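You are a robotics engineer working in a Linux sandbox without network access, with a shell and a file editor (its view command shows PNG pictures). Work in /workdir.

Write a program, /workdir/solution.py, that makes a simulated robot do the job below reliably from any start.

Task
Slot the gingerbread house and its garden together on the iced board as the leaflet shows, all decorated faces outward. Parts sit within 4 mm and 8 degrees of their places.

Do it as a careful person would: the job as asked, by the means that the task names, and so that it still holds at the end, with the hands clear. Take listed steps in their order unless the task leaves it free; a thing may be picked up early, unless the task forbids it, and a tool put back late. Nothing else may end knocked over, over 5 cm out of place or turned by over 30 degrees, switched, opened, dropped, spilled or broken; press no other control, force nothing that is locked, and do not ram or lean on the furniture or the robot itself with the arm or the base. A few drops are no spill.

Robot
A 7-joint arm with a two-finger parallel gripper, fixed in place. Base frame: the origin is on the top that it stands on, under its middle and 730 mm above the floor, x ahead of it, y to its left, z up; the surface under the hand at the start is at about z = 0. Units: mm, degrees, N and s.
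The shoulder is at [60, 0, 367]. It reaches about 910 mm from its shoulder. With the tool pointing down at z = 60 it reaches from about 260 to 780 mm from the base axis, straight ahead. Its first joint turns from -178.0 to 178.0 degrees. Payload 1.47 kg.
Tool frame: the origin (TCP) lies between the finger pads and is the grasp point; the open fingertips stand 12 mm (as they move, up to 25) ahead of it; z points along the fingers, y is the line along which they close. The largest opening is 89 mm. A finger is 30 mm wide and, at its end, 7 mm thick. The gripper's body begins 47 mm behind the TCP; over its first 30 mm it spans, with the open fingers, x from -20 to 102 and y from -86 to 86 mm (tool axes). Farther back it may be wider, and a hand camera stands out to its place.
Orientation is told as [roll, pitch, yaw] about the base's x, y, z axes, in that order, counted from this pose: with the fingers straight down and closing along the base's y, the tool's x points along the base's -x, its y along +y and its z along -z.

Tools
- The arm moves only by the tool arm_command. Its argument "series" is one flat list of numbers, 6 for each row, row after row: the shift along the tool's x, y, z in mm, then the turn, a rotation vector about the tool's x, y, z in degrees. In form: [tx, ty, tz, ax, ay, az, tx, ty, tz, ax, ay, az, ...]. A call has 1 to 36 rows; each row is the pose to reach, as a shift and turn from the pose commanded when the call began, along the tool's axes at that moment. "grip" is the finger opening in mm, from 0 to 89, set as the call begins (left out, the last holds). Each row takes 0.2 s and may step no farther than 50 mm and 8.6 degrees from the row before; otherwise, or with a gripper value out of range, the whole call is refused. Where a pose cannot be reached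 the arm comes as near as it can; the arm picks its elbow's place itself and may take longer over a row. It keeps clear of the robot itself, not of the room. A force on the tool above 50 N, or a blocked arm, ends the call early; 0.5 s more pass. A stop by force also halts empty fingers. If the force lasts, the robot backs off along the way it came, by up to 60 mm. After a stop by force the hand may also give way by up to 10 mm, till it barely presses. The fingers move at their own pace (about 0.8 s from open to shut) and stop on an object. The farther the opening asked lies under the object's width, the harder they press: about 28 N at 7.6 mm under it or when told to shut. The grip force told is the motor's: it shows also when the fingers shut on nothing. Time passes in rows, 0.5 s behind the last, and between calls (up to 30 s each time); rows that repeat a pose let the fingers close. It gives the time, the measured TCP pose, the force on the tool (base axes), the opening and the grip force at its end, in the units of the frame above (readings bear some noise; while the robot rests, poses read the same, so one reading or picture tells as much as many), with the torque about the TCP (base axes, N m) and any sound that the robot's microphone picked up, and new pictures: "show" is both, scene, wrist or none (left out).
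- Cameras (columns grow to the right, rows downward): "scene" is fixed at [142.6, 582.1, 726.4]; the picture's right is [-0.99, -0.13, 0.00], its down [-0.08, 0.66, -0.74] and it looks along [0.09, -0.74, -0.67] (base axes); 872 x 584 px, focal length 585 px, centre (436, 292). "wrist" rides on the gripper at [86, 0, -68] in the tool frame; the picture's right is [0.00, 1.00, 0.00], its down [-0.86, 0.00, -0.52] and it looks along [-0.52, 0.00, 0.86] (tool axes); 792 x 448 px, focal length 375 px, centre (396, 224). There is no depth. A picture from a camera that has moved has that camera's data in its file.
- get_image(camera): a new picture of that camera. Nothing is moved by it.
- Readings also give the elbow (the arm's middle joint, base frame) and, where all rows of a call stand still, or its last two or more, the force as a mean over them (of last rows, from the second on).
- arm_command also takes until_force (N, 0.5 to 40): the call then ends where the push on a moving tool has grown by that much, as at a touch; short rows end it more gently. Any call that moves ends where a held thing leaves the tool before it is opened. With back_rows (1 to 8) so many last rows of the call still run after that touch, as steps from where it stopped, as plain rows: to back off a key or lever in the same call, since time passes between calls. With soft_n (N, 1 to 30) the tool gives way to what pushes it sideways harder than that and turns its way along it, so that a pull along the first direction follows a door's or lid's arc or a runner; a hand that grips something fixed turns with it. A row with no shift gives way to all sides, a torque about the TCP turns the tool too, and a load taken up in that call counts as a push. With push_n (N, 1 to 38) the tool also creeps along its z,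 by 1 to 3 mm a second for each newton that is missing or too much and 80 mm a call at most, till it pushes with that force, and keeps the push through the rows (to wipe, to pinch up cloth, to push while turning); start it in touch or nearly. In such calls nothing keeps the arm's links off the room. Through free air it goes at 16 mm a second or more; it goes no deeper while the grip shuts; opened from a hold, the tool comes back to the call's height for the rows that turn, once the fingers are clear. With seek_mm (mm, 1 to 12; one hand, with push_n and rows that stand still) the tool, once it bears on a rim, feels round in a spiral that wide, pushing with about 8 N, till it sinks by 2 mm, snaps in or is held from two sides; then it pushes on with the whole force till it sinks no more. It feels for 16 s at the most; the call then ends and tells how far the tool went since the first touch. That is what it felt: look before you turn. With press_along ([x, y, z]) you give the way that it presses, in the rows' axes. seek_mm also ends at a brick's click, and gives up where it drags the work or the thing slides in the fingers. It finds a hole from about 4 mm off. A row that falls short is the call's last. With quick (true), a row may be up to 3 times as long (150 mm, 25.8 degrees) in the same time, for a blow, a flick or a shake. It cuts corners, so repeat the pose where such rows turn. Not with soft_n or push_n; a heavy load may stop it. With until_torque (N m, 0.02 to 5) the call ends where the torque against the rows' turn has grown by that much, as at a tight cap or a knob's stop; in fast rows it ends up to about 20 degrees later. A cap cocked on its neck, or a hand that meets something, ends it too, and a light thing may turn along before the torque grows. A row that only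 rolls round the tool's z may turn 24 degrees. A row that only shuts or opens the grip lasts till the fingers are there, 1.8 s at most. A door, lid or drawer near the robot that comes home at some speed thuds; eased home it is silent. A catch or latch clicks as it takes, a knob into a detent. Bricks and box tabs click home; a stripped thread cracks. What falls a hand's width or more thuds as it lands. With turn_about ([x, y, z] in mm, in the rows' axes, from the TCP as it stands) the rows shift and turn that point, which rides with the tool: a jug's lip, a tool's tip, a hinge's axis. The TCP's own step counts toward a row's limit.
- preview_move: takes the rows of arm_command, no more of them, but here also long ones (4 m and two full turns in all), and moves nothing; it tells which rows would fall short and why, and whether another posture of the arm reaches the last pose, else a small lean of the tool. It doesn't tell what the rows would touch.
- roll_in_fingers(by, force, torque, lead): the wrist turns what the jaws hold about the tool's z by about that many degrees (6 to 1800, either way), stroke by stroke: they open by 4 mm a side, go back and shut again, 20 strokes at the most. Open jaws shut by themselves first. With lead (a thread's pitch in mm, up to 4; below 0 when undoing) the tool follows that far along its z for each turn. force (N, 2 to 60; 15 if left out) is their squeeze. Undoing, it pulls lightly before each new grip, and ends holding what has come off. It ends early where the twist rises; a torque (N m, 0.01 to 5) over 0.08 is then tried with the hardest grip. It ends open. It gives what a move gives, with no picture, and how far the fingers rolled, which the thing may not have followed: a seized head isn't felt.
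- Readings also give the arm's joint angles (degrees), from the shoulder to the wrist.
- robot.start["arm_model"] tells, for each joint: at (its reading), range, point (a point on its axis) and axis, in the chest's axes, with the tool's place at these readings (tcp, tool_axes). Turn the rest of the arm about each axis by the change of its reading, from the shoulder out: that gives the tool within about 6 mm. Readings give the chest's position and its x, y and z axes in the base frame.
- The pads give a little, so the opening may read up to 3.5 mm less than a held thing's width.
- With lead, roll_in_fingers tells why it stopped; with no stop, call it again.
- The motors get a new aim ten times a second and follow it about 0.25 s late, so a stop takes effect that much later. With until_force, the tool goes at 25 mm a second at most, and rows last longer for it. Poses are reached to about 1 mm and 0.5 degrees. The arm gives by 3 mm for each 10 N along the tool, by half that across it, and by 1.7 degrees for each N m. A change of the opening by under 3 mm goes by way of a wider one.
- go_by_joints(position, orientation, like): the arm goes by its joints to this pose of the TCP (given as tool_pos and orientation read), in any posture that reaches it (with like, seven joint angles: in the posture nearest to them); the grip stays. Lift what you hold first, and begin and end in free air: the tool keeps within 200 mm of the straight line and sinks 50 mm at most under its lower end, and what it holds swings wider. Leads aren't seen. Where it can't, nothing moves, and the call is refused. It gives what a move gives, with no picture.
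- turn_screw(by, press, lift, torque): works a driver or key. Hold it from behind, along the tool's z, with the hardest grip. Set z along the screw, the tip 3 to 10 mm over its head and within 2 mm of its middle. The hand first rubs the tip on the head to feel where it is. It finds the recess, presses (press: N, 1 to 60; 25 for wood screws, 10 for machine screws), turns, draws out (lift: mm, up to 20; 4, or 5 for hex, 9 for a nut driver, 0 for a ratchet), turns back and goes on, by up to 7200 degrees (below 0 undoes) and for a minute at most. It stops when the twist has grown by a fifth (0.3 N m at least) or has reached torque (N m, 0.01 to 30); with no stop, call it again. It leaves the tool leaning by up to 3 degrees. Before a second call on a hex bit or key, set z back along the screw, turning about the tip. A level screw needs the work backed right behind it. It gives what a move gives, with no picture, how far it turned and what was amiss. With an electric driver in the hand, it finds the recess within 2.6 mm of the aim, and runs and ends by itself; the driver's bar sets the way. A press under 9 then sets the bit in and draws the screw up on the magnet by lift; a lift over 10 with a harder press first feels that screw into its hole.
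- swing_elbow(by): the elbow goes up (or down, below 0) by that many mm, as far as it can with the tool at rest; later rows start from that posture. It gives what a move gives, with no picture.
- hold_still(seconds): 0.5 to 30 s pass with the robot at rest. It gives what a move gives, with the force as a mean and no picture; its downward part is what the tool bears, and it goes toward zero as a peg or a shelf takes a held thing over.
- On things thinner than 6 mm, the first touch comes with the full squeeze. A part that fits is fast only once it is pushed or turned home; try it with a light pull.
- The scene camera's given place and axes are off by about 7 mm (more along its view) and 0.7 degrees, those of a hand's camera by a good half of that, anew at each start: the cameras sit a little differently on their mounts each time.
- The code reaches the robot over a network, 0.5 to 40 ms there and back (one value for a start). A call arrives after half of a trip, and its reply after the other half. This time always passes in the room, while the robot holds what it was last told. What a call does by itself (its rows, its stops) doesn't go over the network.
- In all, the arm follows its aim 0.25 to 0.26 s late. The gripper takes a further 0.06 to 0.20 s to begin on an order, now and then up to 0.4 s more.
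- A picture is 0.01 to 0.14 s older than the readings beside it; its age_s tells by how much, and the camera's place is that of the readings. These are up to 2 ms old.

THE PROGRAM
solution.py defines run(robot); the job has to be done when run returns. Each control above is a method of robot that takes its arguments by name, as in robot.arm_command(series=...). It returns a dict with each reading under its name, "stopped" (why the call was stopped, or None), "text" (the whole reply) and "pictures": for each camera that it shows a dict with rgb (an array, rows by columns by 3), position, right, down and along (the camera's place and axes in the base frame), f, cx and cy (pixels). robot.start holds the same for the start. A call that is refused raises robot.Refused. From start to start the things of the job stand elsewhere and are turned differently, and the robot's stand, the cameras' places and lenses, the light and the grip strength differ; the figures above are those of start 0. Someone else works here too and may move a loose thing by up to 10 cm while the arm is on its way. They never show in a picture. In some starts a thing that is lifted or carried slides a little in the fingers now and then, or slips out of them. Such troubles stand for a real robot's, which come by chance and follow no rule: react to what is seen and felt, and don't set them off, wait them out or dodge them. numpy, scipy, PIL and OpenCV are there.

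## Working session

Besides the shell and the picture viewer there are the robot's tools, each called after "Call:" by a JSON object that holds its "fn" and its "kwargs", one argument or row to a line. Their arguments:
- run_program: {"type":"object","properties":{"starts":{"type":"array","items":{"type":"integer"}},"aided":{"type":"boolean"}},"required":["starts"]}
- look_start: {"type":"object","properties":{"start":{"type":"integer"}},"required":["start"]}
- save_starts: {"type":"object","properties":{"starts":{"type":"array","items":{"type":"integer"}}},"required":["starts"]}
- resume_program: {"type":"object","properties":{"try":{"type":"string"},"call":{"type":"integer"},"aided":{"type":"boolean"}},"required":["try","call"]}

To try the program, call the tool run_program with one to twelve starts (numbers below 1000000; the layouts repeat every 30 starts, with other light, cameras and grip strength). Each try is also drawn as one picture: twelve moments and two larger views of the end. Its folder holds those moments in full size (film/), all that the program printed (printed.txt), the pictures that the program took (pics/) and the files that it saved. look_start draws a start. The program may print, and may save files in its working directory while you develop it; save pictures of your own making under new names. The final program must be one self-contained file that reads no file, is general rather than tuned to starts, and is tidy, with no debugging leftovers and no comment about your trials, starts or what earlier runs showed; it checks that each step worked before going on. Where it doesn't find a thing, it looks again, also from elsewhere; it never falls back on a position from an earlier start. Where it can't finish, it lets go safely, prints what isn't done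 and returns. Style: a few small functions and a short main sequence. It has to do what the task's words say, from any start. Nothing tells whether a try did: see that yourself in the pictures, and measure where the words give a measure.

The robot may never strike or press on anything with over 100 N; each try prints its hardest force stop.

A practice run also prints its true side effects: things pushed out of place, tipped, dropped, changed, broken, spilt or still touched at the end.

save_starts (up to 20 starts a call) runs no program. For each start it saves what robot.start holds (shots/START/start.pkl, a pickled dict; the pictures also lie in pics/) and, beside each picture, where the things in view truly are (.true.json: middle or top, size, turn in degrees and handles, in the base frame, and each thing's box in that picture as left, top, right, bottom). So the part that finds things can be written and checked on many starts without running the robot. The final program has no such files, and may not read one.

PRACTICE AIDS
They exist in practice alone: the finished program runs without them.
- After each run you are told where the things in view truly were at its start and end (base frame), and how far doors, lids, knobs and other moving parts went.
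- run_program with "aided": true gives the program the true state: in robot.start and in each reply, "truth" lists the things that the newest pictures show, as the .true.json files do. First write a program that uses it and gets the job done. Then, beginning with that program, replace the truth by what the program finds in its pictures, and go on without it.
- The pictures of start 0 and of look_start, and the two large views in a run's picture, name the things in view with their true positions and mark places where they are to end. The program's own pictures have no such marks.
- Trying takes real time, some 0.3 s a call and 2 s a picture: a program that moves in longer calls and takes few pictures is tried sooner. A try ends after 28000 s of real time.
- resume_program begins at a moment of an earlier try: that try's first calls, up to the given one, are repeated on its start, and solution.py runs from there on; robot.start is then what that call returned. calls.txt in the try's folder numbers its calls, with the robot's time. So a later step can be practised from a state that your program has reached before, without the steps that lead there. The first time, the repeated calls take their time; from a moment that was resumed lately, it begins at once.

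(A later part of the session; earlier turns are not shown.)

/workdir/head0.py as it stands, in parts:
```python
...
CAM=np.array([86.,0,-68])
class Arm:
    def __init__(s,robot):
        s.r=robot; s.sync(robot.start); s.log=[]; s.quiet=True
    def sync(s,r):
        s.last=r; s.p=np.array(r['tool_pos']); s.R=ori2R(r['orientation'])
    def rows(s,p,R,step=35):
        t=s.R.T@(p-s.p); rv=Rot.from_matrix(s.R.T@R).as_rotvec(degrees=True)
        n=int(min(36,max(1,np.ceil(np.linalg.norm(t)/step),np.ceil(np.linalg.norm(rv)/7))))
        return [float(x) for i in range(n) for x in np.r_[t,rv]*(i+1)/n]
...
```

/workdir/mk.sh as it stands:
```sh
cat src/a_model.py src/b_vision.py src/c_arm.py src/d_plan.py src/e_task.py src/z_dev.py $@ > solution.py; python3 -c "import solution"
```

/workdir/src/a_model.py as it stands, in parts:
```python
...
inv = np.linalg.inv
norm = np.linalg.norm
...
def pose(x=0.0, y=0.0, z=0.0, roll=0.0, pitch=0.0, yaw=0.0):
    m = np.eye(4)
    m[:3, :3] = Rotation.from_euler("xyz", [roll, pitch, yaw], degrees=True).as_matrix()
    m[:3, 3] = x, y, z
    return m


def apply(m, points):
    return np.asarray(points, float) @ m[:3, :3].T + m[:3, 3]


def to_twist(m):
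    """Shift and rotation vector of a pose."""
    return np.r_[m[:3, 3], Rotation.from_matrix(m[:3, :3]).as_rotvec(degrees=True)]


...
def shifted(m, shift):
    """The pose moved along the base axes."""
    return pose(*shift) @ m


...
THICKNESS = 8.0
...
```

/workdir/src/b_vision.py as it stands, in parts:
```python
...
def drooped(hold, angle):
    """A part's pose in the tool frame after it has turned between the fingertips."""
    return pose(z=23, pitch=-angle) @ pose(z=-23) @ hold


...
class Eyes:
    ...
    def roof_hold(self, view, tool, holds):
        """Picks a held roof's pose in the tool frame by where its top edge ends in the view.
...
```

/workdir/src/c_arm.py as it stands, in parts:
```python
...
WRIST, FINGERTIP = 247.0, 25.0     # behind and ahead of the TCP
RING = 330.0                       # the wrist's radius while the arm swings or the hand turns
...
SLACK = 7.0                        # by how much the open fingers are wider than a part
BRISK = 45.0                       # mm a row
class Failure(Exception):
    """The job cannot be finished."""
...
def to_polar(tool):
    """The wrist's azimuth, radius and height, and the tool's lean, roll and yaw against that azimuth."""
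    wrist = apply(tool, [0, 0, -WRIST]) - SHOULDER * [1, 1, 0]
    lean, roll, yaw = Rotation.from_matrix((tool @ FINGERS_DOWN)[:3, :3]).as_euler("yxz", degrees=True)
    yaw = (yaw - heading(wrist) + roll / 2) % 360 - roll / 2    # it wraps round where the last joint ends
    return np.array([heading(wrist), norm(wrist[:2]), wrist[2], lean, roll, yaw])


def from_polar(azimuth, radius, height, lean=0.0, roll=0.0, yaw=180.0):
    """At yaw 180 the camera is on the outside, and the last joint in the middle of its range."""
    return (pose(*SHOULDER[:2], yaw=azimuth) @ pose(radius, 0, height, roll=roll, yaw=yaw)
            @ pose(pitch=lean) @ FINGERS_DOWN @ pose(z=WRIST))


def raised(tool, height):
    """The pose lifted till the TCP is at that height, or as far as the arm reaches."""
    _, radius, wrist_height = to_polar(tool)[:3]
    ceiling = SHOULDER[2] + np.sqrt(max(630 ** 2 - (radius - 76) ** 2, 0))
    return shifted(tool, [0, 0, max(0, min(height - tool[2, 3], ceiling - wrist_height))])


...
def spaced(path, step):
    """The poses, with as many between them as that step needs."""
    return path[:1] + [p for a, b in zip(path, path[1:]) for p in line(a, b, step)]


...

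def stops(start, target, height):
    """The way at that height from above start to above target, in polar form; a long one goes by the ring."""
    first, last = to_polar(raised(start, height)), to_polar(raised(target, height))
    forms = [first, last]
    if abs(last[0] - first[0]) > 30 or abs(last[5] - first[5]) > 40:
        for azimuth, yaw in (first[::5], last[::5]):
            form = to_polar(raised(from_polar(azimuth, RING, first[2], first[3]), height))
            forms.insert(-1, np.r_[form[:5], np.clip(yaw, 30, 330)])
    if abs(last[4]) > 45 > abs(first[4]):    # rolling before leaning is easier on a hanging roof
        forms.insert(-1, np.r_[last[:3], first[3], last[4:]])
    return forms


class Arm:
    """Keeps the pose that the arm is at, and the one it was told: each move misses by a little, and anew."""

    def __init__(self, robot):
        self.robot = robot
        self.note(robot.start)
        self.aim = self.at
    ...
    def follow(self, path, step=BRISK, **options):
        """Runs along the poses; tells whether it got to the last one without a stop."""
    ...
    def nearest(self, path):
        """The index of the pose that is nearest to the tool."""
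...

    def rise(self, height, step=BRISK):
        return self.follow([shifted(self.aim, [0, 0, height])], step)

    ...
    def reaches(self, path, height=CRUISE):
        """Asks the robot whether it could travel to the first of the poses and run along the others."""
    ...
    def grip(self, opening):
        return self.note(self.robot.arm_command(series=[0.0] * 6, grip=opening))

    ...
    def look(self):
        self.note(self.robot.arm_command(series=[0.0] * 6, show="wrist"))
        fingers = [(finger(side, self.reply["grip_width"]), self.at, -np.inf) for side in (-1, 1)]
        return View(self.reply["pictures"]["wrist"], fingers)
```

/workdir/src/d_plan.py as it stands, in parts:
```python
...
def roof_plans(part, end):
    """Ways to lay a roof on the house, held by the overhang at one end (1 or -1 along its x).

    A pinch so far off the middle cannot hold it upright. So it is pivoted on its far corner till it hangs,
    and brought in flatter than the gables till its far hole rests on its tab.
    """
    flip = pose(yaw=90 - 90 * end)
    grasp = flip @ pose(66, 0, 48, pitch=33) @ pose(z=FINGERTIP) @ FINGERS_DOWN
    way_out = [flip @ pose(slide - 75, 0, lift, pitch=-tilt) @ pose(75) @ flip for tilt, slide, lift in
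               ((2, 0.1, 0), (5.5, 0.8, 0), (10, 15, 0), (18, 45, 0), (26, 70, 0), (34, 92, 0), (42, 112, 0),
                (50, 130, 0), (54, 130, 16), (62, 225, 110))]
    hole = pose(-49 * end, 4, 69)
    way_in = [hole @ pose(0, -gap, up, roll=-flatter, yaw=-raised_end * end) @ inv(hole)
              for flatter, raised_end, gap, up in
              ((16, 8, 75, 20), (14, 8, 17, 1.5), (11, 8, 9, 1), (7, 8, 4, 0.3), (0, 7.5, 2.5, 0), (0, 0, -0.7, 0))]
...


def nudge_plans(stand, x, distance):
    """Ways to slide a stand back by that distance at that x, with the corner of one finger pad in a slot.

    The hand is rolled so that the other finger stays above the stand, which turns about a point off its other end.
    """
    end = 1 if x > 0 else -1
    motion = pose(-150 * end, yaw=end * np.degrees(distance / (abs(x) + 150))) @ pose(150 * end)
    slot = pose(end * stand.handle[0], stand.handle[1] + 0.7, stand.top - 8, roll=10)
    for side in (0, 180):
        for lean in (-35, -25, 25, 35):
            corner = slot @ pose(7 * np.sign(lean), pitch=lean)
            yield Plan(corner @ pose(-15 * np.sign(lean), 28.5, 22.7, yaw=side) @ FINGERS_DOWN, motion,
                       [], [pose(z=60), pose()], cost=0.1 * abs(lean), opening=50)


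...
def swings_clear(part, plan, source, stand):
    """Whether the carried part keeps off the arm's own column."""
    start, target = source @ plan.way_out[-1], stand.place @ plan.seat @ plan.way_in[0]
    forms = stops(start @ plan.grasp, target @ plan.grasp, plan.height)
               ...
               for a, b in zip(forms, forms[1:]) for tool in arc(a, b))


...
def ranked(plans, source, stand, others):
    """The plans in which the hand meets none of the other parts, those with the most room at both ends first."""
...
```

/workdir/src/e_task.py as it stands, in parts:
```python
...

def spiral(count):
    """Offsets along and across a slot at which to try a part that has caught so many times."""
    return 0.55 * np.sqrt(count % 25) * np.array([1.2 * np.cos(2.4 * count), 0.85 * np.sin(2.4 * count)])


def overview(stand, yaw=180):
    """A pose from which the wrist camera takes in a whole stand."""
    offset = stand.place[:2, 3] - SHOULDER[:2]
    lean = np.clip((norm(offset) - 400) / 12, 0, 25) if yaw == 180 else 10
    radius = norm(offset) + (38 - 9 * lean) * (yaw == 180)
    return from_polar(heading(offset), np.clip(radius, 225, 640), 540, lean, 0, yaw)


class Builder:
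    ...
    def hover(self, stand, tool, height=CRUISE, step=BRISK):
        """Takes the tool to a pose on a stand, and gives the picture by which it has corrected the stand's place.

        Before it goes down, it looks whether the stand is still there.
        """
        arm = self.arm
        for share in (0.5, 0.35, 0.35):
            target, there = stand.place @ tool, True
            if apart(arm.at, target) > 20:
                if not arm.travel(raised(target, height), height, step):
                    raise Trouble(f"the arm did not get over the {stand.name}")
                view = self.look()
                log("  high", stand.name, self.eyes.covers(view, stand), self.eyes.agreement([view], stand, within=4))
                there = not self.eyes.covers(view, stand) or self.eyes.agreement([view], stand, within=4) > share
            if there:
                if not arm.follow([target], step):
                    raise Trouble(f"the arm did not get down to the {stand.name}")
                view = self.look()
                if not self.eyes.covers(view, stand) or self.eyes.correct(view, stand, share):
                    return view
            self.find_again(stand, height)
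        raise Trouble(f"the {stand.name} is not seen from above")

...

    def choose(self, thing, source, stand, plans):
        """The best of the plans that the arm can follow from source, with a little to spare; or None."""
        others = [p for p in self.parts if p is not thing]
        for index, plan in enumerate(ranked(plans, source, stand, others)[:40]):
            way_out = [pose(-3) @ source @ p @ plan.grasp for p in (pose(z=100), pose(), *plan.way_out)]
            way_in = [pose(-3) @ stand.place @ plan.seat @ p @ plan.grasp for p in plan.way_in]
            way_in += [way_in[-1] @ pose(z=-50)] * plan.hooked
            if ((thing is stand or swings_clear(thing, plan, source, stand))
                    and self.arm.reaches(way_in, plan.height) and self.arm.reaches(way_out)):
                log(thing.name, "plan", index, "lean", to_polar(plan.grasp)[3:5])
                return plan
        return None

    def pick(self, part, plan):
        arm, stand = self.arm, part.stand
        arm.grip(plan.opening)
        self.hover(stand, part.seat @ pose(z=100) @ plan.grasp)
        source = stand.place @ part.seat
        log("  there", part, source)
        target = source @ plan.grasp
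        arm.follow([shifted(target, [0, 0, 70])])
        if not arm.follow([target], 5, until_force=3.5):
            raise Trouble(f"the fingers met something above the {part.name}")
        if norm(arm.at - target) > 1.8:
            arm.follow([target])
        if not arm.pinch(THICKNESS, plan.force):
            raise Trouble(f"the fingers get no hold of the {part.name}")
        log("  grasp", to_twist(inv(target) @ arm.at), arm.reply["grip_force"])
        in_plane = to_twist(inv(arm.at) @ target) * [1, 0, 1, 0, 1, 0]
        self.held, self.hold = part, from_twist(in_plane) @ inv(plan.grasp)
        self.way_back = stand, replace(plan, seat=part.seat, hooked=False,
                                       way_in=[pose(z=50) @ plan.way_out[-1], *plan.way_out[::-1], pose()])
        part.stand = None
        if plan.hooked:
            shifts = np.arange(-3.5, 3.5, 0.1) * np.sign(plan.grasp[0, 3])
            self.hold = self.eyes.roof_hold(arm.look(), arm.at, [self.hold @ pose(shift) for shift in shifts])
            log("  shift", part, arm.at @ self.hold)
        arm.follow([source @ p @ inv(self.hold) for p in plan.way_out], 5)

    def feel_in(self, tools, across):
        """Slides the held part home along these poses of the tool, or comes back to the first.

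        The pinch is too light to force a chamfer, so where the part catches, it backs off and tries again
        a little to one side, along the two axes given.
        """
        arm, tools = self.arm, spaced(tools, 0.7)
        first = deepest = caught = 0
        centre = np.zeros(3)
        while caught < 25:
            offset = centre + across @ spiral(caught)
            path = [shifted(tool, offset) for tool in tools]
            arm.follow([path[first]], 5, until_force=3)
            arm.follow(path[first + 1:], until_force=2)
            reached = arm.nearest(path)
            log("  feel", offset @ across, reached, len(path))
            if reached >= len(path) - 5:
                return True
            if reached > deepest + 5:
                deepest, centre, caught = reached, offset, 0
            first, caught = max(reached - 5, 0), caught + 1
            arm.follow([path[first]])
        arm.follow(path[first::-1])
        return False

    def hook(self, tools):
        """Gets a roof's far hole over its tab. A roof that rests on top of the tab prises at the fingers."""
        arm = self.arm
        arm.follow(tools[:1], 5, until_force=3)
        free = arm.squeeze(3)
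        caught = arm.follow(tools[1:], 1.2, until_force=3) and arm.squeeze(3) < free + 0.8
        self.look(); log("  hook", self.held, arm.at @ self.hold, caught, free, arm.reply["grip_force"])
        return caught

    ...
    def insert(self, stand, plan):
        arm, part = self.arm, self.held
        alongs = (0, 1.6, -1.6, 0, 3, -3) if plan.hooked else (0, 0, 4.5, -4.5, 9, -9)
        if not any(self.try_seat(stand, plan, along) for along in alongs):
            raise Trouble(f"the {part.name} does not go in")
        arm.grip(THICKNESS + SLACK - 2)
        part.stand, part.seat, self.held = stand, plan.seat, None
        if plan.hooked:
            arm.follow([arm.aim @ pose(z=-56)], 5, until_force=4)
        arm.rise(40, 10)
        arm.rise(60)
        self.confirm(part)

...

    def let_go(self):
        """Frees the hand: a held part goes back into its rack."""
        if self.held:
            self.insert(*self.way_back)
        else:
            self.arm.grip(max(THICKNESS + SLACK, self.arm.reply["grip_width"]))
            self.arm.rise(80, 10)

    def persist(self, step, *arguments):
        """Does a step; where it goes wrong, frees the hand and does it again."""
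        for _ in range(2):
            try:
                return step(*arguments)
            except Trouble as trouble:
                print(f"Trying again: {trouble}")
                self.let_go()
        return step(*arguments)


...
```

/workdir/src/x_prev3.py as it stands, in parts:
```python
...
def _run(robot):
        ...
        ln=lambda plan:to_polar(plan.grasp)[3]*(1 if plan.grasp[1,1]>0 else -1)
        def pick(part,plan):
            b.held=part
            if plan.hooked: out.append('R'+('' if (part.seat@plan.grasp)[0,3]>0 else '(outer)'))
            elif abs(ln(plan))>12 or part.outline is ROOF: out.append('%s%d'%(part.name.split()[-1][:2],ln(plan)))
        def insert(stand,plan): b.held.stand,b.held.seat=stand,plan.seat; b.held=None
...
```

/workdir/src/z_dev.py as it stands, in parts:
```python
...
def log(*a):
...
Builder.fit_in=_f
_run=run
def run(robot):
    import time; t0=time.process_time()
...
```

```bash
cd /workdir && grep -B1 -E " (held|there) " runs/038*/log.txt | grep -v -E " (held|there|sight) |^--" | awk '{print $1,$5,$6,$7,$8}' | sort | uniq -c | cut -c1-100 | grep -v feel; grep -A3 "high board True 0.42" runs/038*/log.txt | cut -c1-120; grep -E "high .* False (0.9|1)" runs/038*/log.txt | cut -c1-100
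cp -r src src_038 && python3 - <<'E'
def sub(f,a,b):
    s=open(f).read(); assert s.count(a)==1,(f,a,s.count(a)); open(f,'w').write(s.replace(a,b))
def cut(f,a,b,new):
    s=open(f).read(); i=s.index(a); j=s.index(b,i); open(f,'w').write(s[:i]+new+s[j:])
A,B,C,D,E=['src/'+n+'.py' for n in ('a_model','b_vision','c_arm','d_plan','e_task')]
cut(C,'def stops(','class Arm','''def stops(start, target, height):
    """The way at that height from above start to above target, in polar form; a long one goes by the ring.

    It spares a hanging roof: the tool keeps its lean all round the ring, and changes it only while it is rolled.
    """
    first, last = to_polar(raised(start, height)), to_polar(raised(target, height))
    if abs(first[4]) > 45 > abs(last[4]):
        return stops(target, start, height)[::-1]
    forms, turn = [first], abs(last[5] - first[5])
    if abs(last[0] - first[0]) > 30 or turn > 40:
        on_ring = to_polar(raised(from_polar(0, RING, first[2], first[3]), height))
        for azimuth, yaw in np.linspace(first[::5], last[::5], 2 + int(turn * abs(first[3]) / 1500)):
            forms.append(np.r_[azimuth, on_ring[1:5], np.clip(yaw, 30, 330)])
    if abs(last[4]) > 45 > abs(first[4]):
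        forms.append(np.r_[last[:3], first[3], last[4:]])
    return [*forms, last]


''')
sub(D,'(0, 7.5, 2.5, 0), (0, 0, -0.7, 0))]','(0, 7.5, 2.5, 0.3),\n               (0, 0, -0.7, 0.5))]')
cut(E,'def spiral','def overview','''OFFSETS = np.mgrid[-6:6.1:0.3, -3:3.1:0.3].reshape(2, -1).T    # along and across a slot


def odds_around(offset):
    """How likely a slot that is expected at that offset is to be at each of the OFFSETS."""
    return (1 + norm((OFFSETS - offset) / [3, 2.2], axis=1) ** 2) ** -3


''')
sub(E,'within=4) > share','within=4) > 0.25')
cut(E,'    def choose(','    def pick(','''    def can_follow(self, plan, source, stand):
        """Whether the arm reaches all of a plan with a little to spare, also after a roof has drooped."""
        arm, spare = self.arm, pose(-3)
        for droop in (0, -15) if plan.hooked else (0,):
            way_in = [spare @ stand.place @ plan.seat @ p @ inv(drooped(inv(plan.grasp), droop)) for p in plan.way_in]
            if not arm.reaches(way_in + [way_in[-1] @ pose(z=-50)] * plan.hooked, plan.height):
                return False
        return arm.reaches([spare @ source @ p @ plan.grasp for p in (pose(z=100), pose(), *plan.way_out)])

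    def choose(self, thing, source, stand, plans):
        """The best of the plans by which the arm can move a part or a stand from source; or None."""
        others = [p for p in self.parts if p is not thing]
        for plan in ranked(plans, source, stand, others)[:40]:
            if (thing is stand or swings_clear(thing, plan, source, stand)) and self.can_follow(plan, source, stand):
                log(thing.name, "plan 0 lean", to_polar(plan.grasp)[3:5])
                return plan
        return None

''')
sub(E,'''        self.way_back = stand, replace(plan, seat=part.seat, hooked=False,
                                       way_in=[pose(z=50) @ plan.way_out[-1], *plan.way_out[::-1], pose()])
''','''        self.way_back = stand, undoing(plan, part.seat)
''')
sub(D,'''def nudge_plans(''','''def undoing(plan, seat):
    """The plan that puts a part back into the seat from which that plan has taken it."""
    way_in = [pose(z=50) @ plan.way_out[-1], *(pose(z=3 * plan.hooked) @ p for p in plan.way_out[::-1]), pose()]
    return replace(plan, seat=seat, way_in=way_in[plan.hooked:], hooked=False)


def nudge_plans(''')
cut(E,'    def feel_in(','    def hook(','''    def feel_in(self, tools, across):
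        """Slides the held part home along these poses of the tool, or comes back to the first.

        The pinch is too light to force a chamfer, so where the part catches, it backs off and tries again
        at the likeliest offset, along the two axes given, that is left.
        """
        arm, tools = self.arm, spaced(tools, 0.7)
        first = deepest = caught = 0
        odds = odds_around([0, 0])
        while caught < 25:
            offset = OFFSETS[odds.argmax()]
            path = [shifted(tool, across @ offset) for tool in tools]
            arm.follow([path[first]], 5, until_force=3)
            arm.follow(path[first + 1:], until_force=2)
            reached = arm.nearest(path)
            tried = (apply(arm.at, [0, 0, 60]) - apply(tools[reached], [0, 0, 60])) @ across
            log("  feel", tried, reached, len(path))
            if reached >= len(path) - 5:
                return True
            if reached > deepest + 5:
                deepest, odds, caught = reached, odds_around(offset), 0
            odds *= 1 - 0.55 * np.exp(-norm(OFFSETS - tried, axis=1) ** 2)
            first, caught = max(reached - 5, 0), caught + 1
            arm.follow([path[first]])
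        arm.follow(path[first::-1])
        return False

''')
sub(E,'(0, 0, 4.5, -4.5, 9, -9)','(0, 0, 4, -4)')
sub(E,'''        self.look(); log("  hook", self.held, arm.at @ self.hold, caught, free, arm.reply["grip_force"])''','''        log("  hook", caught, free, arm.reply["grip_force"])''')
cut(E,'    def let_go(','    def persist(','''    def let_go(self):
        """Frees the hand: a held part goes back into its rack, or failing that is set down where it touches."""
        arm = self.arm
        if self.held:
            with suppress(Trouble):
                return self.insert(*self.way_back)
        part, self.held = self.held, None
        if part:
            arm.follow([shifted(arm.aim, [0, 0, FINGERTIP + 25 - arm.aim[2, 3]])], 2, until_force=2.5)
        arm.grip(max(THICKNESS + SLACK, min(arm.reply["grip_width"], 89)))
        arm.rise(80, 10)
        if part:
            raise Failure(f"the {part.name} has had to be set down")

''')
s=open('src/z_dev.py').read()
s=s.replace("_run=run\n","""_swing=Arm.swing_to
def _sw(self,form):
    r=_swing(self,form); b=_B[0]
    if b.held and b.way_back[1].step<BRISK:
        h=b.eyes.roof_hold(self.look(),self.at,[drooped(b.hold,a) for a in np.arange(25,-25,-0.1)])
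        log('  leg',np.round(form).astype(int).tolist(),to_twist(h@inv(b.hold))[4],self.reply['grip_force'])
    return r
Arm.swing_to=_sw
_run=run
""")
open('src/z_dev.py','w').write(s)
E
sh mk.sh src/x_prev3.py
```

```text
      1 runs/038_start197/log.txt- high large rack False
      1 runs/038_start197/log.txt-1147.2 [0.60 -0.96] 193 368
      1 runs/038_start197/log.txt-1333.0 [1.61 1.99] 195 368
      1 runs/038_start197/log.txt-1518.6 [1.61 1.99] 200 368
      1 runs/038_start197/log.txt-1709.1 [1.61 1.99] 204 368
      1 runs/038_start197/log.txt-1895.5 [1.61 1.99] 208 368
      1 runs/038_start197/log.txt-2083.9 [1.61 1.99] 211 368
      1 runs/038_start197/log.txt-2271.6 [1.61 1.99] 210 368
      1 runs/038_start197/log.txt-2459.3 [1.61 1.99] 212 368
      1 runs/038_start197/log.txt-2648.0 [1.61 1.99] 212 368
      1 runs/038_start197/log.txt-2835.2 [1.61 1.99] 210 368
      1 runs/038_start197/log.txt-3383.9 [-9.46 3.29] 258 368
      1 runs/038_start64/log.txt-1635.3 large rack False 0.00
      1 runs/038_start64/log.txt-1969.0 [5.21 1.82] 199 374
      1 runs/038_start64/log.txt-2152.7 [1.61 1.99] 202 374
      1 runs/038_start64/log.txt-2337.5 [1.61 1.99] 204 374
      1 runs/038_start64/log.txt-2708.2 [-5.63 2.50] 226 374
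      1 runs/038_start64/log.txt-2899.9 [1.61 1.99] 223 374
      1 runs/038_start64/log.txt-3124.6 [-0.23 2.52] 225 374
      1 runs/038_start64/log.txt-3316.9 [1.61 1.99] 228 374
      1 runs/038_start64/log.txt-3511.3 [1.61 1.99] 232 374
      1 runs/038_start64/log.txt-4169.8 [-16.76 3.96] 283 374
      1 runs/038_start64/log.txt-4383.6 [1.61 1.99] 280 374
      1 runs/038_start64/log.txt-4597.4 [1.61 1.99] 275 374
      1 runs/038_start65/log.txt- high large rack False
      1 runs/038_start65/log.txt-1158.1 [1.61 1.99] 193 363
      1 runs/038_start65/log.txt-1338.5 [1.61 1.99] 192 363
      1 runs/038_start65/log.txt-1520.6 [1.61 1.99] 199 363
      1 runs/038_start65/log.txt-1704.3 [1.61 1.99] 198 363
      1 runs/038_start65/log.txt-1885.9 [1.61 1.99] 203 363
      1 runs/038_start65/log.txt-2070.8 [1.61 1.99] 204 363
      1 runs/038_start65/log.txt-2253.9 [1.61 1.99] 207 363
      1 runs/038_start65/log.txt-2437.4 [1.61 1.99] 210 363
      1 runs/038_start65/log.txt-2679.8 [3.62 3.19] 214 363
      1 runs/038_start68/log.txt- high large rack False
      1 runs/038_start68/log.txt-1206.4 [4.60 2.28] 211 362
      1 runs/038_start68/log.txt-1467.1 [-0.28 0.38] 221 362
      1 runs/038_start68/log.txt-1660.3 [1.61 1.99] 224 362
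      1 runs/038_start68/log.txt-1850.4 [1.61 1.99] 222 362
      1 runs/038_start68/log.txt-2044.2 [1.61 1.99] 225 362
      1 runs/038_start68/log.txt-2235.9 [1.61 1.99] 224 362
      1 runs/038_start68/log.txt-2487.9 [3.62 3.19] 230 362
      1 runs/038_start68/log.txt-2747.1 [-1.11 2.07] 239 362
      1 runs/038_start68/log.txt-2945.9 [1.61 1.99] 245 362
      1 runs/038_start68/log.txt-3149.8 [1.61 1.99] 250 362
runs/038_start68/log.txt: 553.5 c402 #38   high board True 0.42
runs/038_start68/log.txt- 560.7 c406 #39   find again board 0.98 [0.14 -0.03 0.11]
runs/038_start68/log.txt- 571.3 c411 #40   high board True 0.51
runs/038_start68/log.txt- 576.8 c413 #41   sight board 0.89 [-1.13 0.89 -0.29]
runs/038_start115/log.txt:1513.3 c1183 #99   high small rack False 1.00
runs/038_start115/log.txt:1546.6 c1230 #102   high small rack False 0.99
runs/038_start115/log.txt:1657.9 c1312 #110   high small rack False 1.00
runs/038_start61/log.txt: 641.1 c449 #57   high large rack False 0.97
```

```bash
cd /workdir && cat mk.sh && wc -l src/*.py solution.py && cat src/x_prev3.py
```

```text
cat src/a_model.py src/b_vision.py src/c_arm.py src/d_plan.py src/e_task.py src/z_dev.py $@ > solution.py; python3 -c "import solution"
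   172 src/a_model.py
   238 src/b_vision.py
   193 src/c_arm.py
    32 src/collect.py
   117 src/d_plan.py
   328 src/e_task.py
    50 src/x_cap.py
    13 src/x_drag.py
    35 src/x_droop.py
    27 src/x_fault.py
    23 src/x_grip.py
    11 src/x_photo.py
    23 src/x_pinch.py
    20 src/x_plate.py
    20 src/x_prec.py
    23 src/x_prev.py
    32 src/x_prev2.py
    33 src/x_prev3.py
     1 src/x_resume.py
    15 src/x_soft.py
    37 src/x_tip.py
    84 src/z_dev.py
  1165 solution.py
  2692 total
LAY={0: [(292.0, -118.0, -94.0), (268.7, 207.2, -86.0), (289.3, -458.4, -110.0)], 1: [(278.0, 28.0, -88.0), (232.5, 314.0, -92.0), (204.1, -289.8, -87.0)], 2: [(282.0, 51.0, -87.0), (236.6, 330.9, -87.0), (346.3, -316.7, -79.0)], 3: [(279.0, 40.0, -98.0), (227.5, 349.3, -89.0), (226.7, -331.0, -82.0)], 4: [(248.0, 240.0, -88.0), (269.5, 560.0, -90.0), (316.1, -99.6, -104.0)], 5: [(264.0, 34.0, -99.0), (281.3, 350.4, -79.0), (226.1, -325.1, -73.0)], 6: [(251.0, 251.0, -88.0), (304.6, 536.1, -93.0), (322.3, -115.3, -101.0)], 7: [(262.0, 235.0, -98.0), (225.0, 546.9, -103.0), (257.7, -110.1, -67.0)], 8: [(252.0, 331.0, -83.0), (246.6, 665.1, -93.0), (303.1, -13.4, -76.0)], 9: [(445.0, -168.0, 137.0), (698.9, -338.3, 127.0), (308.7, 173.6, 116.0)], 10: [(260.0, -67.0, -87.0), (254.5, 244.3, -89.0), (225.8, -422.7, -63.0)], 11: [(271.0, 43.0, -83.0), (190.5, 337.0, -90.0), (139.7, -315.0, -98.0)], 12: [(267.0, 221.0, -89.0), (176.6, 544.6, -88.0), (274.3, -113.4, -110.0)], 13: [(500.0, 93.0, -135.0), (664.4, 357.7, -116.0), (245.3, -135.4, -110.0)], 14: [(241.0, 220.0, -91.0), (328.4, 533.6, -98.0), (323.0, -92.0, -90.0)], 15: [(297.0, 142.0, -86.0), (224.7, 434.2, -86.0), (207.6, -214.0, -102.0)], 16: [(292.0, 47.0, -88.0), (190.9, 330.5, -95.0), (160.1, -304.6, -104.0)], 17: [(405.0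, 73.0, -139.0), (648.1, 271.9, -135.0), (224.0, -256.1, -119.0)], 18: [(260.0, -50.0, -94.0), (317.9, 241.5, -85.0), (287.8, -412.8, -69.0)], 19: [(312.0, 243.0, -87.0), (230.5, 549.0, -90.0), (270.2, -88.0, -94.0)], 20: [(253.0, 230.0, -84.0), (203.5, 520.0, -90.0), (296.6, -134.0, -120.0)], 21: [(263.0, -123.0, -86.0), (339.7, 161.8, -94.0), (308.0, -478.5, -92.0)], 22: [(268.0, 123.0, -88.0), (252.8, 433.2, -105.0), (214.8, -224.8, -74.0)], 23: [(270.0, -68.0, -96.0), (342.7, 234.2, -86.0), (234.7, -397.0, -98.0)], 24: [(266.0, 342.0, -86.0), (212.2, 631.1, -83.0), (332.2, -12.0, -86.0)], 25: [(261.0, -4.0, -85.0), (259.6, 302.6, -88.0), (142.3, -338.7, -79.0)], 26: [(291.0, -261.0, -86.0), (327.7, 60.2, -86.0), (215.8, -614.8, -74.0)], 27: [(280.0, -9.0, -94.0), (244.9, 305.5, -95.0), (227.8, -372.2, -77.0)], 28: [(309.0, -15.0, -89.0), (188.4, 292.6, -98.0), (310.3, -373.1, -59.0)], 29: [(311.0, 239.0, -87.0), (204.4, 535.4, -82.0), (282.7, -138.4, -65.0)]}

def _run(robot):
    b0=Builder(robot); arm=b0.arm
    arm.travel(from_polar(to_polar(arm.at)[0], RING, 647), 400); arm.grip(15)
    chunk=sorted(LAY,key=lambda s:min(norm(np.array(LAY[s][0][:2])-t['centre'][:2]) for t in robot.start['truth'] if t['name']=='iced board'))[0]%3
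    for s in [s for s in LAY if s%3==chunk]:
        b=Builder(robot); b.arm=arm; arm.missed=[]; out=['%2d'%s]
        for st,p in zip(b.stands,LAY[s]): st.place=pose(p[0],p[1],yaw=p[2])
        first=[st.place for st in b.stands]
        ln=lambda plan:to_polar(plan.grasp)[3]*(1 if plan.grasp[1,1]>0 else -1)
        def pick(part,plan):
            b.held=part
            if plan.hooked: out.append('R'+('' if (part.seat@plan.grasp)[0,3]>0 else '(outer)'))
            elif abs(ln(plan))>12 or part.outline is ROOF: out.append('%s%d'%(part.name.split()[-1][:2],ln(plan)))
        def insert(stand,plan): b.held.stand,b.held.seat=stand,plan.seat; b.held=None
        b.pick,b.insert=pick,insert
        last=[None]; stage=b.stage
        def st(stand):
            if stand is not last[0]: stage(stand)
            last[0]=stand
        b.stage=st
        def nudge(stand,x,distance):
            b.stage(stand); plan=b.choose(stand, stand.place, stand, nudge_plans(stand,x,distance))
            if not plan: out.append('NONUDGE'); raise Trouble()
            out.append('[%s%+d %d%s]'%(stand.name[0],np.copysign(distance,x-.1),ln(plan),'+' if plan.grasp[1,1]>0 else '-')); stand.place=stand.place@plan.seat
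        b.nudge=nudge
        for k,part in enumerate(b.parts):
            if k==8:
                with suppress(Trouble): b.make_room(b.parts[12:])
            try: _fit_in(b,part)
            except Trouble: out.append('XX'+part.name); part.stand,part.seat=b.board,part.goal
        print(' '.join(out),'| moved',[int(norm((a-st.place)[:2,3])) for a,st in zip(first,b.stands)])
```

```bash
cd /workdir && cat src/c_arm.py src/d_plan.py
```

```text
# ---------------------------------------------------------------- the arm

SHOULDER = np.array([60.0, 0.0, 367.0])
FINGERS_DOWN = pose(pitch=180)
WRIST, FINGERTIP = 247.0, 25.0     # behind and ahead of the TCP
RING = 330.0                       # the wrist's radius while the arm swings or the hand turns
CRUISE = 310.0                     # the TCP's height while it does
SLACK = 7.0                        # by how much the open fingers are wider than a part
BRISK = 45.0                       # mm a row


class Failure(Exception):
    """The job cannot be finished."""


class Trouble(Failure):
    """A step did not work, and may be tried again."""


def tool_pose(reply):
    return pose(*reply["tool_pos"], *reply["orientation"]) @ FINGERS_DOWN


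def to_polar(tool):
    """The wrist's azimuth, radius and height, and the tool's lean, roll and yaw against that azimuth."""
    wrist = apply(tool, [0, 0, -WRIST]) - SHOULDER * [1, 1, 0]
    lean, roll, yaw = Rotation.from_matrix((tool @ FINGERS_DOWN)[:3, :3]).as_euler("yxz", degrees=True)
    yaw = (yaw - heading(wrist) + roll / 2) % 360 - roll / 2    # it wraps round where the last joint ends
    return np.array([heading(wrist), norm(wrist[:2]), wrist[2], lean, roll, yaw])


def from_polar(azimuth, radius, height, lean=0.0, roll=0.0, yaw=180.0):
    """At yaw 180 the camera is on the outside, and the last joint in the middle of its range."""
    return (pose(*SHOULDER[:2], yaw=azimuth) @ pose(radius, 0, height, roll=roll, yaw=yaw)
            @ pose(pitch=lean) @ FINGERS_DOWN @ pose(z=WRIST))


def raised(tool, height):
    """The pose lifted till the TCP is at that height, or as far as the arm reaches."""
    _, radius, wrist_height = to_polar(tool)[:3]
    ceiling = SHOULDER[2] + np.sqrt(max(630 ** 2 - (radius - 76) ** 2, 0))
    return shifted(tool, [0, 0, max(0, min(height - tool[2, 3], ceiling - wrist_height))])


def line(start, end, step=BRISK):
    """Poses along the straight way from start (left out) to end."""
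    twist = to_twist(inv(start) @ end)
    count = int(max(1, np.ceil(norm(twist[:3]) / step), np.ceil(norm(twist[3:]) / 8)))
    return [start @ from_twist(twist * (i + 1) / count) for i in range(count)]


def spaced(path, step):
    """The poses, with as many between them as that step needs."""
    return path[:1] + [p for a, b in zip(path, path[1:]) for p in line(a, b, step)]


def arc(start, end):
    """Poses from one polar form (left out) to another."""
    def spread(count):
        return [from_polar(*form) for form in np.linspace(start, end, count)]

    rough = spread(11)
    count = 10 * max(max(norm(t[:3]) / 42, norm(t[3:]) / 7.5)
                     for t in (to_twist(inv(a) @ b) for a, b in zip(rough, rough[1:])))
    return spread(int(count) + 2)[1:]


def stops(start, target, height):
    """The way at that height from above start to above target, in polar form; a long one goes by the ring.

    It spares a hanging roof: the tool keeps its lean all round the ring, and changes it only while it is rolled.
    """
    first, last = to_polar(raised(start, height)), to_polar(raised(target, height))
    if abs(first[4]) > 45 > abs(last[4]):
        return stops(target, start, height)[::-1]
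    forms, turn = [first], abs(last[5] - first[5])
    if abs(last[0] - first[0]) > 30 or turn > 40:
        on_ring = to_polar(raised(from_polar(0, RING, first[2], first[3]), height))
        for azimuth, yaw in np.linspace(first[::5], last[::5], 2 + int(turn * abs(first[3]) / 1500)):
            forms.append(np.r_[azimuth, on_ring[1:5], np.clip(yaw, 30, 330)])
    if abs(last[4]) > 45 > abs(first[4]):
        forms.append(np.r_[last[:3], first[3], last[4:]])
    return [*forms, last]


class Arm:
    """Keeps the pose that the arm is at, and the one it was told: each move misses by a little, and anew."""

    def __init__(self, robot):
        self.robot = robot
        self.note(robot.start)
        self.aim = self.at
        self.missed = []    # poses that it has failed to get to, with nothing in the way

    def note(self, reply):
        self.reply, self.at = reply, tool_pose(reply)
        if "heard: crash" in reply["text"]:
            self.aim = self.at
            raise Failure("something has broken")
        return reply

    def arrived(self, target):
        error = to_twist(inv(target) @ self.at)
        there = not self.reply["stopped"] and norm(error) < 8
        self.aim = target @ from_twist(0.2 * error) if there else self.at
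        if not there and "blocked" in (self.reply["stopped"] or "blocked"):
            self.missed.append(target)
        return there

    def follow(self, path, step=BRISK, **options):
        """Runs along the poses; tells whether it got to the last one without a stop."""
        path = spaced([self.aim, *path], step)[1:]
        for first in range(0, len(path), 36):
            rows = [to_twist(inv(self.aim) @ p) for p in path[first:first + 36]]
            self.note(self.robot.arm_command(series=np.ravel(rows).tolist(), **options))
            if not self.arrived(path[first:first + 36][-1]):
                return False
        return True

    def nearest(self, path):
        """The index of the pose that is nearest to the tool."""
        return int(np.argmin([apart(self.at, p) for p in path]))

    def rise(self, height, step=BRISK):
        return self.follow([shifted(self.aim, [0, 0, height])], step)

    def swing_to(self, form):
        """By the joints to a polar form, with the elbow on top."""
        target, last_joint = from_polar(*form), np.clip(180 - form[5] - form[4] / 2, -170, 170)
        angles = Rotation.from_matrix((target @ FINGERS_DOWN)[:3, :3]).as_euler("xyz", degrees=True)
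        try:
            self.note(self.robot.go_by_joints(position=target[:3, 3].tolist(), orientation=angles.tolist(),
                                              like=[form[0], 0, 0, 120, 0, 60, last_joint]))
        except self.robot.Refused:
            return self.follow(arc(to_polar(self.aim), np.array(form)))
        return self.arrived(target)

    def travel(self, target, height=CRUISE, step=BRISK):
        """Up to that height, around the base and down to the target; tells whether it got there."""
        first, *forms, last = stops(self.aim, target, height)
        if norm(from_polar(*first) - self.aim) > 5:
            self.follow([from_polar(*first)], step)
        if not all(self.swing_to(form) for form in forms):
            return False
        above = self.follow(arc(to_polar(self.aim), last), step) if step < BRISK else self.swing_to(last)
        return above and (norm(target - self.aim) < 1 or self.follow([target], step))

    def reaches(self, path, height=CRUISE):
        """Asks the robot whether it could travel to the first of the poses and run along the others."""
        if any(apart(p, missed) < 12 for p in path for missed in self.missed):
            return False
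        forms = stops(self.aim, path[0], height)
        legs = [*(arc(a, b) for a, b in zip(forms, forms[1:])), path]
        stride = int(np.ceil(sum(map(len, legs)) / (36 - len(legs))))
        rows = [to_twist(inv(self.aim) @ p) for leg in legs for p in leg[::-stride][::-1]]
        try:
            return "would fall short" not in self.robot.preview_move(series=np.ravel(rows).tolist())["text"]
        except self.robot.Refused:
            return False

    def grip(self, opening):
        return self.note(self.robot.arm_command(series=[0.0] * 6, grip=opening))

    def squeeze(self, readings=2):
        """The grip force, as the mean of so many readings."""
        more = [self.robot.arm_command(series=[0.0] * 6) for _ in range(readings - 1)]
        return np.mean([reply["grip_force"] for reply in (self.reply, *more)])

    def pinch(self, width, force):
        """Closes on a biscuit with about that force; tells whether one is held.

        The fingers land anywhere within a millimetre of the opening asked, and asking for nearly a
        millimetre under the width brings a squeeze that breaks it. So it takes many gentle goes.
        """
        free = width + 1.5
        for attempt in range(100):
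            reply = self.grip(max(free - 0.7, width - min(0.53 + 0.012 * attempt, 0.75)))
            free = min(free, reply["grip_width"])
            enough = force * (1 - max(attempt - 15, 0) / 300)
            log("    pinch", reply["grip_width"], reply["grip_force"])
            if free < width - 1.1 and reply["grip_force"] < 1:
                return False
            if enough < reply["grip_force"] < 7 and self.squeeze() > enough:
                return True
            self.grip(width + 4 + 0.37 * attempt % 2)
        return False

    def look(self):
        self.note(self.robot.arm_command(series=[0.0] * 6, show="wrist"))
        fingers = [(finger(side, self.reply["grip_width"]), self.at, -np.inf) for side in (-1, 1)]
        return View(self.reply["pictures"]["wrist"], fingers)


# ---------------------------------------------------------------- planning a transfer

# The shut hand as boxes in the tool frame: x from, x to, half its y, z from, z to.
HAND = np.array([(-15, 15, 7, -18, 25), (-11, 11, 14, -18, 15), (-10, 10, 25, -47, -18), (-10, 10, 38, -47, -27),
                 (-10, 10, 53, -60, -33), (-20, 20, 48, -77, -47), (-37, 37, 48, -160, -77),
                 (-62, 105, 13, -120, -82), (65, 105, 38, -100, -47), (-48, 48, 41, -290, -160)], float)
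PLINTH = slab(145, 178, 60, 110, 10).points + [-7, 68, 0]
HALF_TURN = pose(yaw=180)


@dataclass
class Plan:
    grasp: np.ndarray           # the tool's pose in the part's frame
    seat: np.ndarray            # where the part goes
    way_out: list               # the part's poses against its old seat
    way_in: list                # and against its new one, from hovering to seated
    cost: float = 0.0
    force: float = 2.9
    height: float = CRUISE
    step: float = BRISK
    opening: float = THICKNESS + SLACK
    hooked: bool = False


def upright_plans(part, seats, travel):
    """Ways to take a part by its top and to lower it into one of the seats."""
    ways = [pose(z=16)], [pose(z=travel + 50), pose(z=travel + 3), pose(z=-1)]
    for seat in seats:
        for side in (0, 180):
            for lean in range(-50, 51, 5):
                tip = pose(z=part.height - part.depth, pitch=lean)
                camera_low = max(0, lean * (1 if side else -1) - 10)
                yield Plan(tip @ pose(z=FINGERTIP, yaw=side) @ FINGERS_DOWN, seat, *ways,
                           cost=0.1 * abs(lean) + 0.3 * camera_low)


def roof_plans(part, end):
    """Ways to lay a roof on the house, held by the overhang at one end (1 or -1 along its x).

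    A pinch so far off the middle cannot hold it upright. So it is pivoted on its far corner till it hangs,
    and brought in flatter than the gables till its far hole rests on its tab.
    """
    flip = pose(yaw=90 - 90 * end)
    grasp = flip @ pose(66, 0, 48, pitch=33) @ pose(z=FINGERTIP) @ FINGERS_DOWN
    way_out = [flip @ pose(slide - 75, 0, lift, pitch=-tilt) @ pose(75) @ flip for tilt, slide, lift in
               ((2, 0.1, 0), (5.5, 0.8, 0), (10, 15, 0), (18, 45, 0), (26, 70, 0), (34, 92, 0), (42, 112, 0),
                (50, 130, 0), (54, 130, 16), (62, 225, 110))]
    hole = pose(-49 * end, 4, 69)
    way_in = [hole @ pose(0, -gap, up, roll=-flatter, yaw=-raised_end * end) @ inv(hole)
              for flatter, raised_end, gap, up in
              ((16, 8, 75, 20), (14, 8, 17, 1.5), (11, 8, 9, 1), (7, 8, 4, 0.3), (0, 7.5, 2.5, 0.3),
               (0, 0, -0.7, 0.5))]
    yield Plan(grasp, part.goal, way_out, way_in, force=4.2, height=455, step=13, hooked=True)


def undoing(plan, seat):
    """The plan that puts a part back into the seat from which that plan has taken it."""
    way_in = [pose(z=50) @ plan.way_out[-1], *(pose(z=3 * plan.hooked) @ p for p in plan.way_out[::-1]), pose()]
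    return replace(plan, seat=seat, way_in=way_in[plan.hooked:], hooked=False)


def nudge_plans(stand, x, distance):
    """Ways to slide a stand back by that distance at that x, with the corner of one finger pad in a slot.

    The hand is rolled so that the other finger stays above the stand, which turns about a point off its other end.
    """
    end = 1 if x > 0 else -1
    motion = pose(-150 * end, yaw=end * np.degrees(distance / (abs(x) + 150))) @ pose(150 * end)
    slot = pose(end * stand.handle[0], stand.handle[1] + 0.7, stand.top - 8, roll=10)
    for side in (0, 180):
        for lean in (-35, -25, 25, 35):
            corner = slot @ pose(7 * np.sign(lean), pitch=lean)
            yield Plan(corner @ pose(-15 * np.sign(lean), 28.5, 22.7, yaw=side) @ FINGERS_DOWN, motion,
                       [], [pose(z=60), pose()], cost=0.1 * abs(lean), opening=50)


def crowding(part, place):
    """By how much a part at that place is too near the arm's plinth for the hand."""
    x, y, z = apply(place, [0, 0, part.height - part.depth])
    return 234 - 0.8 * min(z, 62) - x if -135 < y < 272 else 0.0


def clearance(tool, opening, points):
    """The gap between the hand and the nearest of the points."""
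    x, y, z = apply(inv(tool), points).T[:, :, None]
    gaps = np.array([np.maximum(HAND[:, 0] - x, x - HAND[:, 1]), abs(y) - HAND[:, 2] - opening / 2,
                     np.maximum(HAND[:, 3] - z, z - HAND[:, 4])])
    return (norm(np.maximum(gaps, 0), axis=0) + np.minimum(gaps.max(axis=0), 0)).min()


def swings_clear(part, plan, source, stand):
    """Whether the carried part keeps off the arm's own column."""
    start, target = source @ plan.way_out[-1], stand.place @ plan.seat @ plan.way_in[0]
    forms = stops(start @ plan.grasp, target @ plan.grasp, plan.height)
    return all(norm(apply(tool @ inv(plan.grasp), part.solid.points[::4])[:, :2] - SHOULDER[:2], axis=1).min() > 110
               for a, b in zip(forms, forms[1:]) for tool in arc(a, b))


def ease(tool):
    """How far a pose lies inside the arm's reach, roughly in mm."""
    _, radius, height, _, roll, yaw = to_polar(tool)
    return min((radius - 195) / 2, (710 - np.hypot(radius, min(height - SHOULDER[2], 0) or
                                                   height + 110 - SHOULDER[2])) / 2, 170 - abs(yaw + roll / 2 - 180))


def ranked(plans, source, stand, others):
    """The plans in which the hand meets none of the other parts, those with the most room at both ends first."""
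    points = np.vstack([apply(p.stand.place @ p.seat, p.solid.points[::2]) for p in others])
    scored = []
    for plan in plans:
        tools = source @ plan.grasp, stand.place @ plan.seat @ plan.grasp
        gap, plinth_gap = (min(clearance(tool, plan.opening, cloud) for tool in tools) for cloud in (points, PLINTH))
        if gap > 0:
            scored.append((min(15, 3 * gap, 3 * plinth_gap, *map(ease, tools)) - plan.cost, plan))
    return [plan for _, plan in sorted(scored, key=lambda entry: -entry[0])]
```

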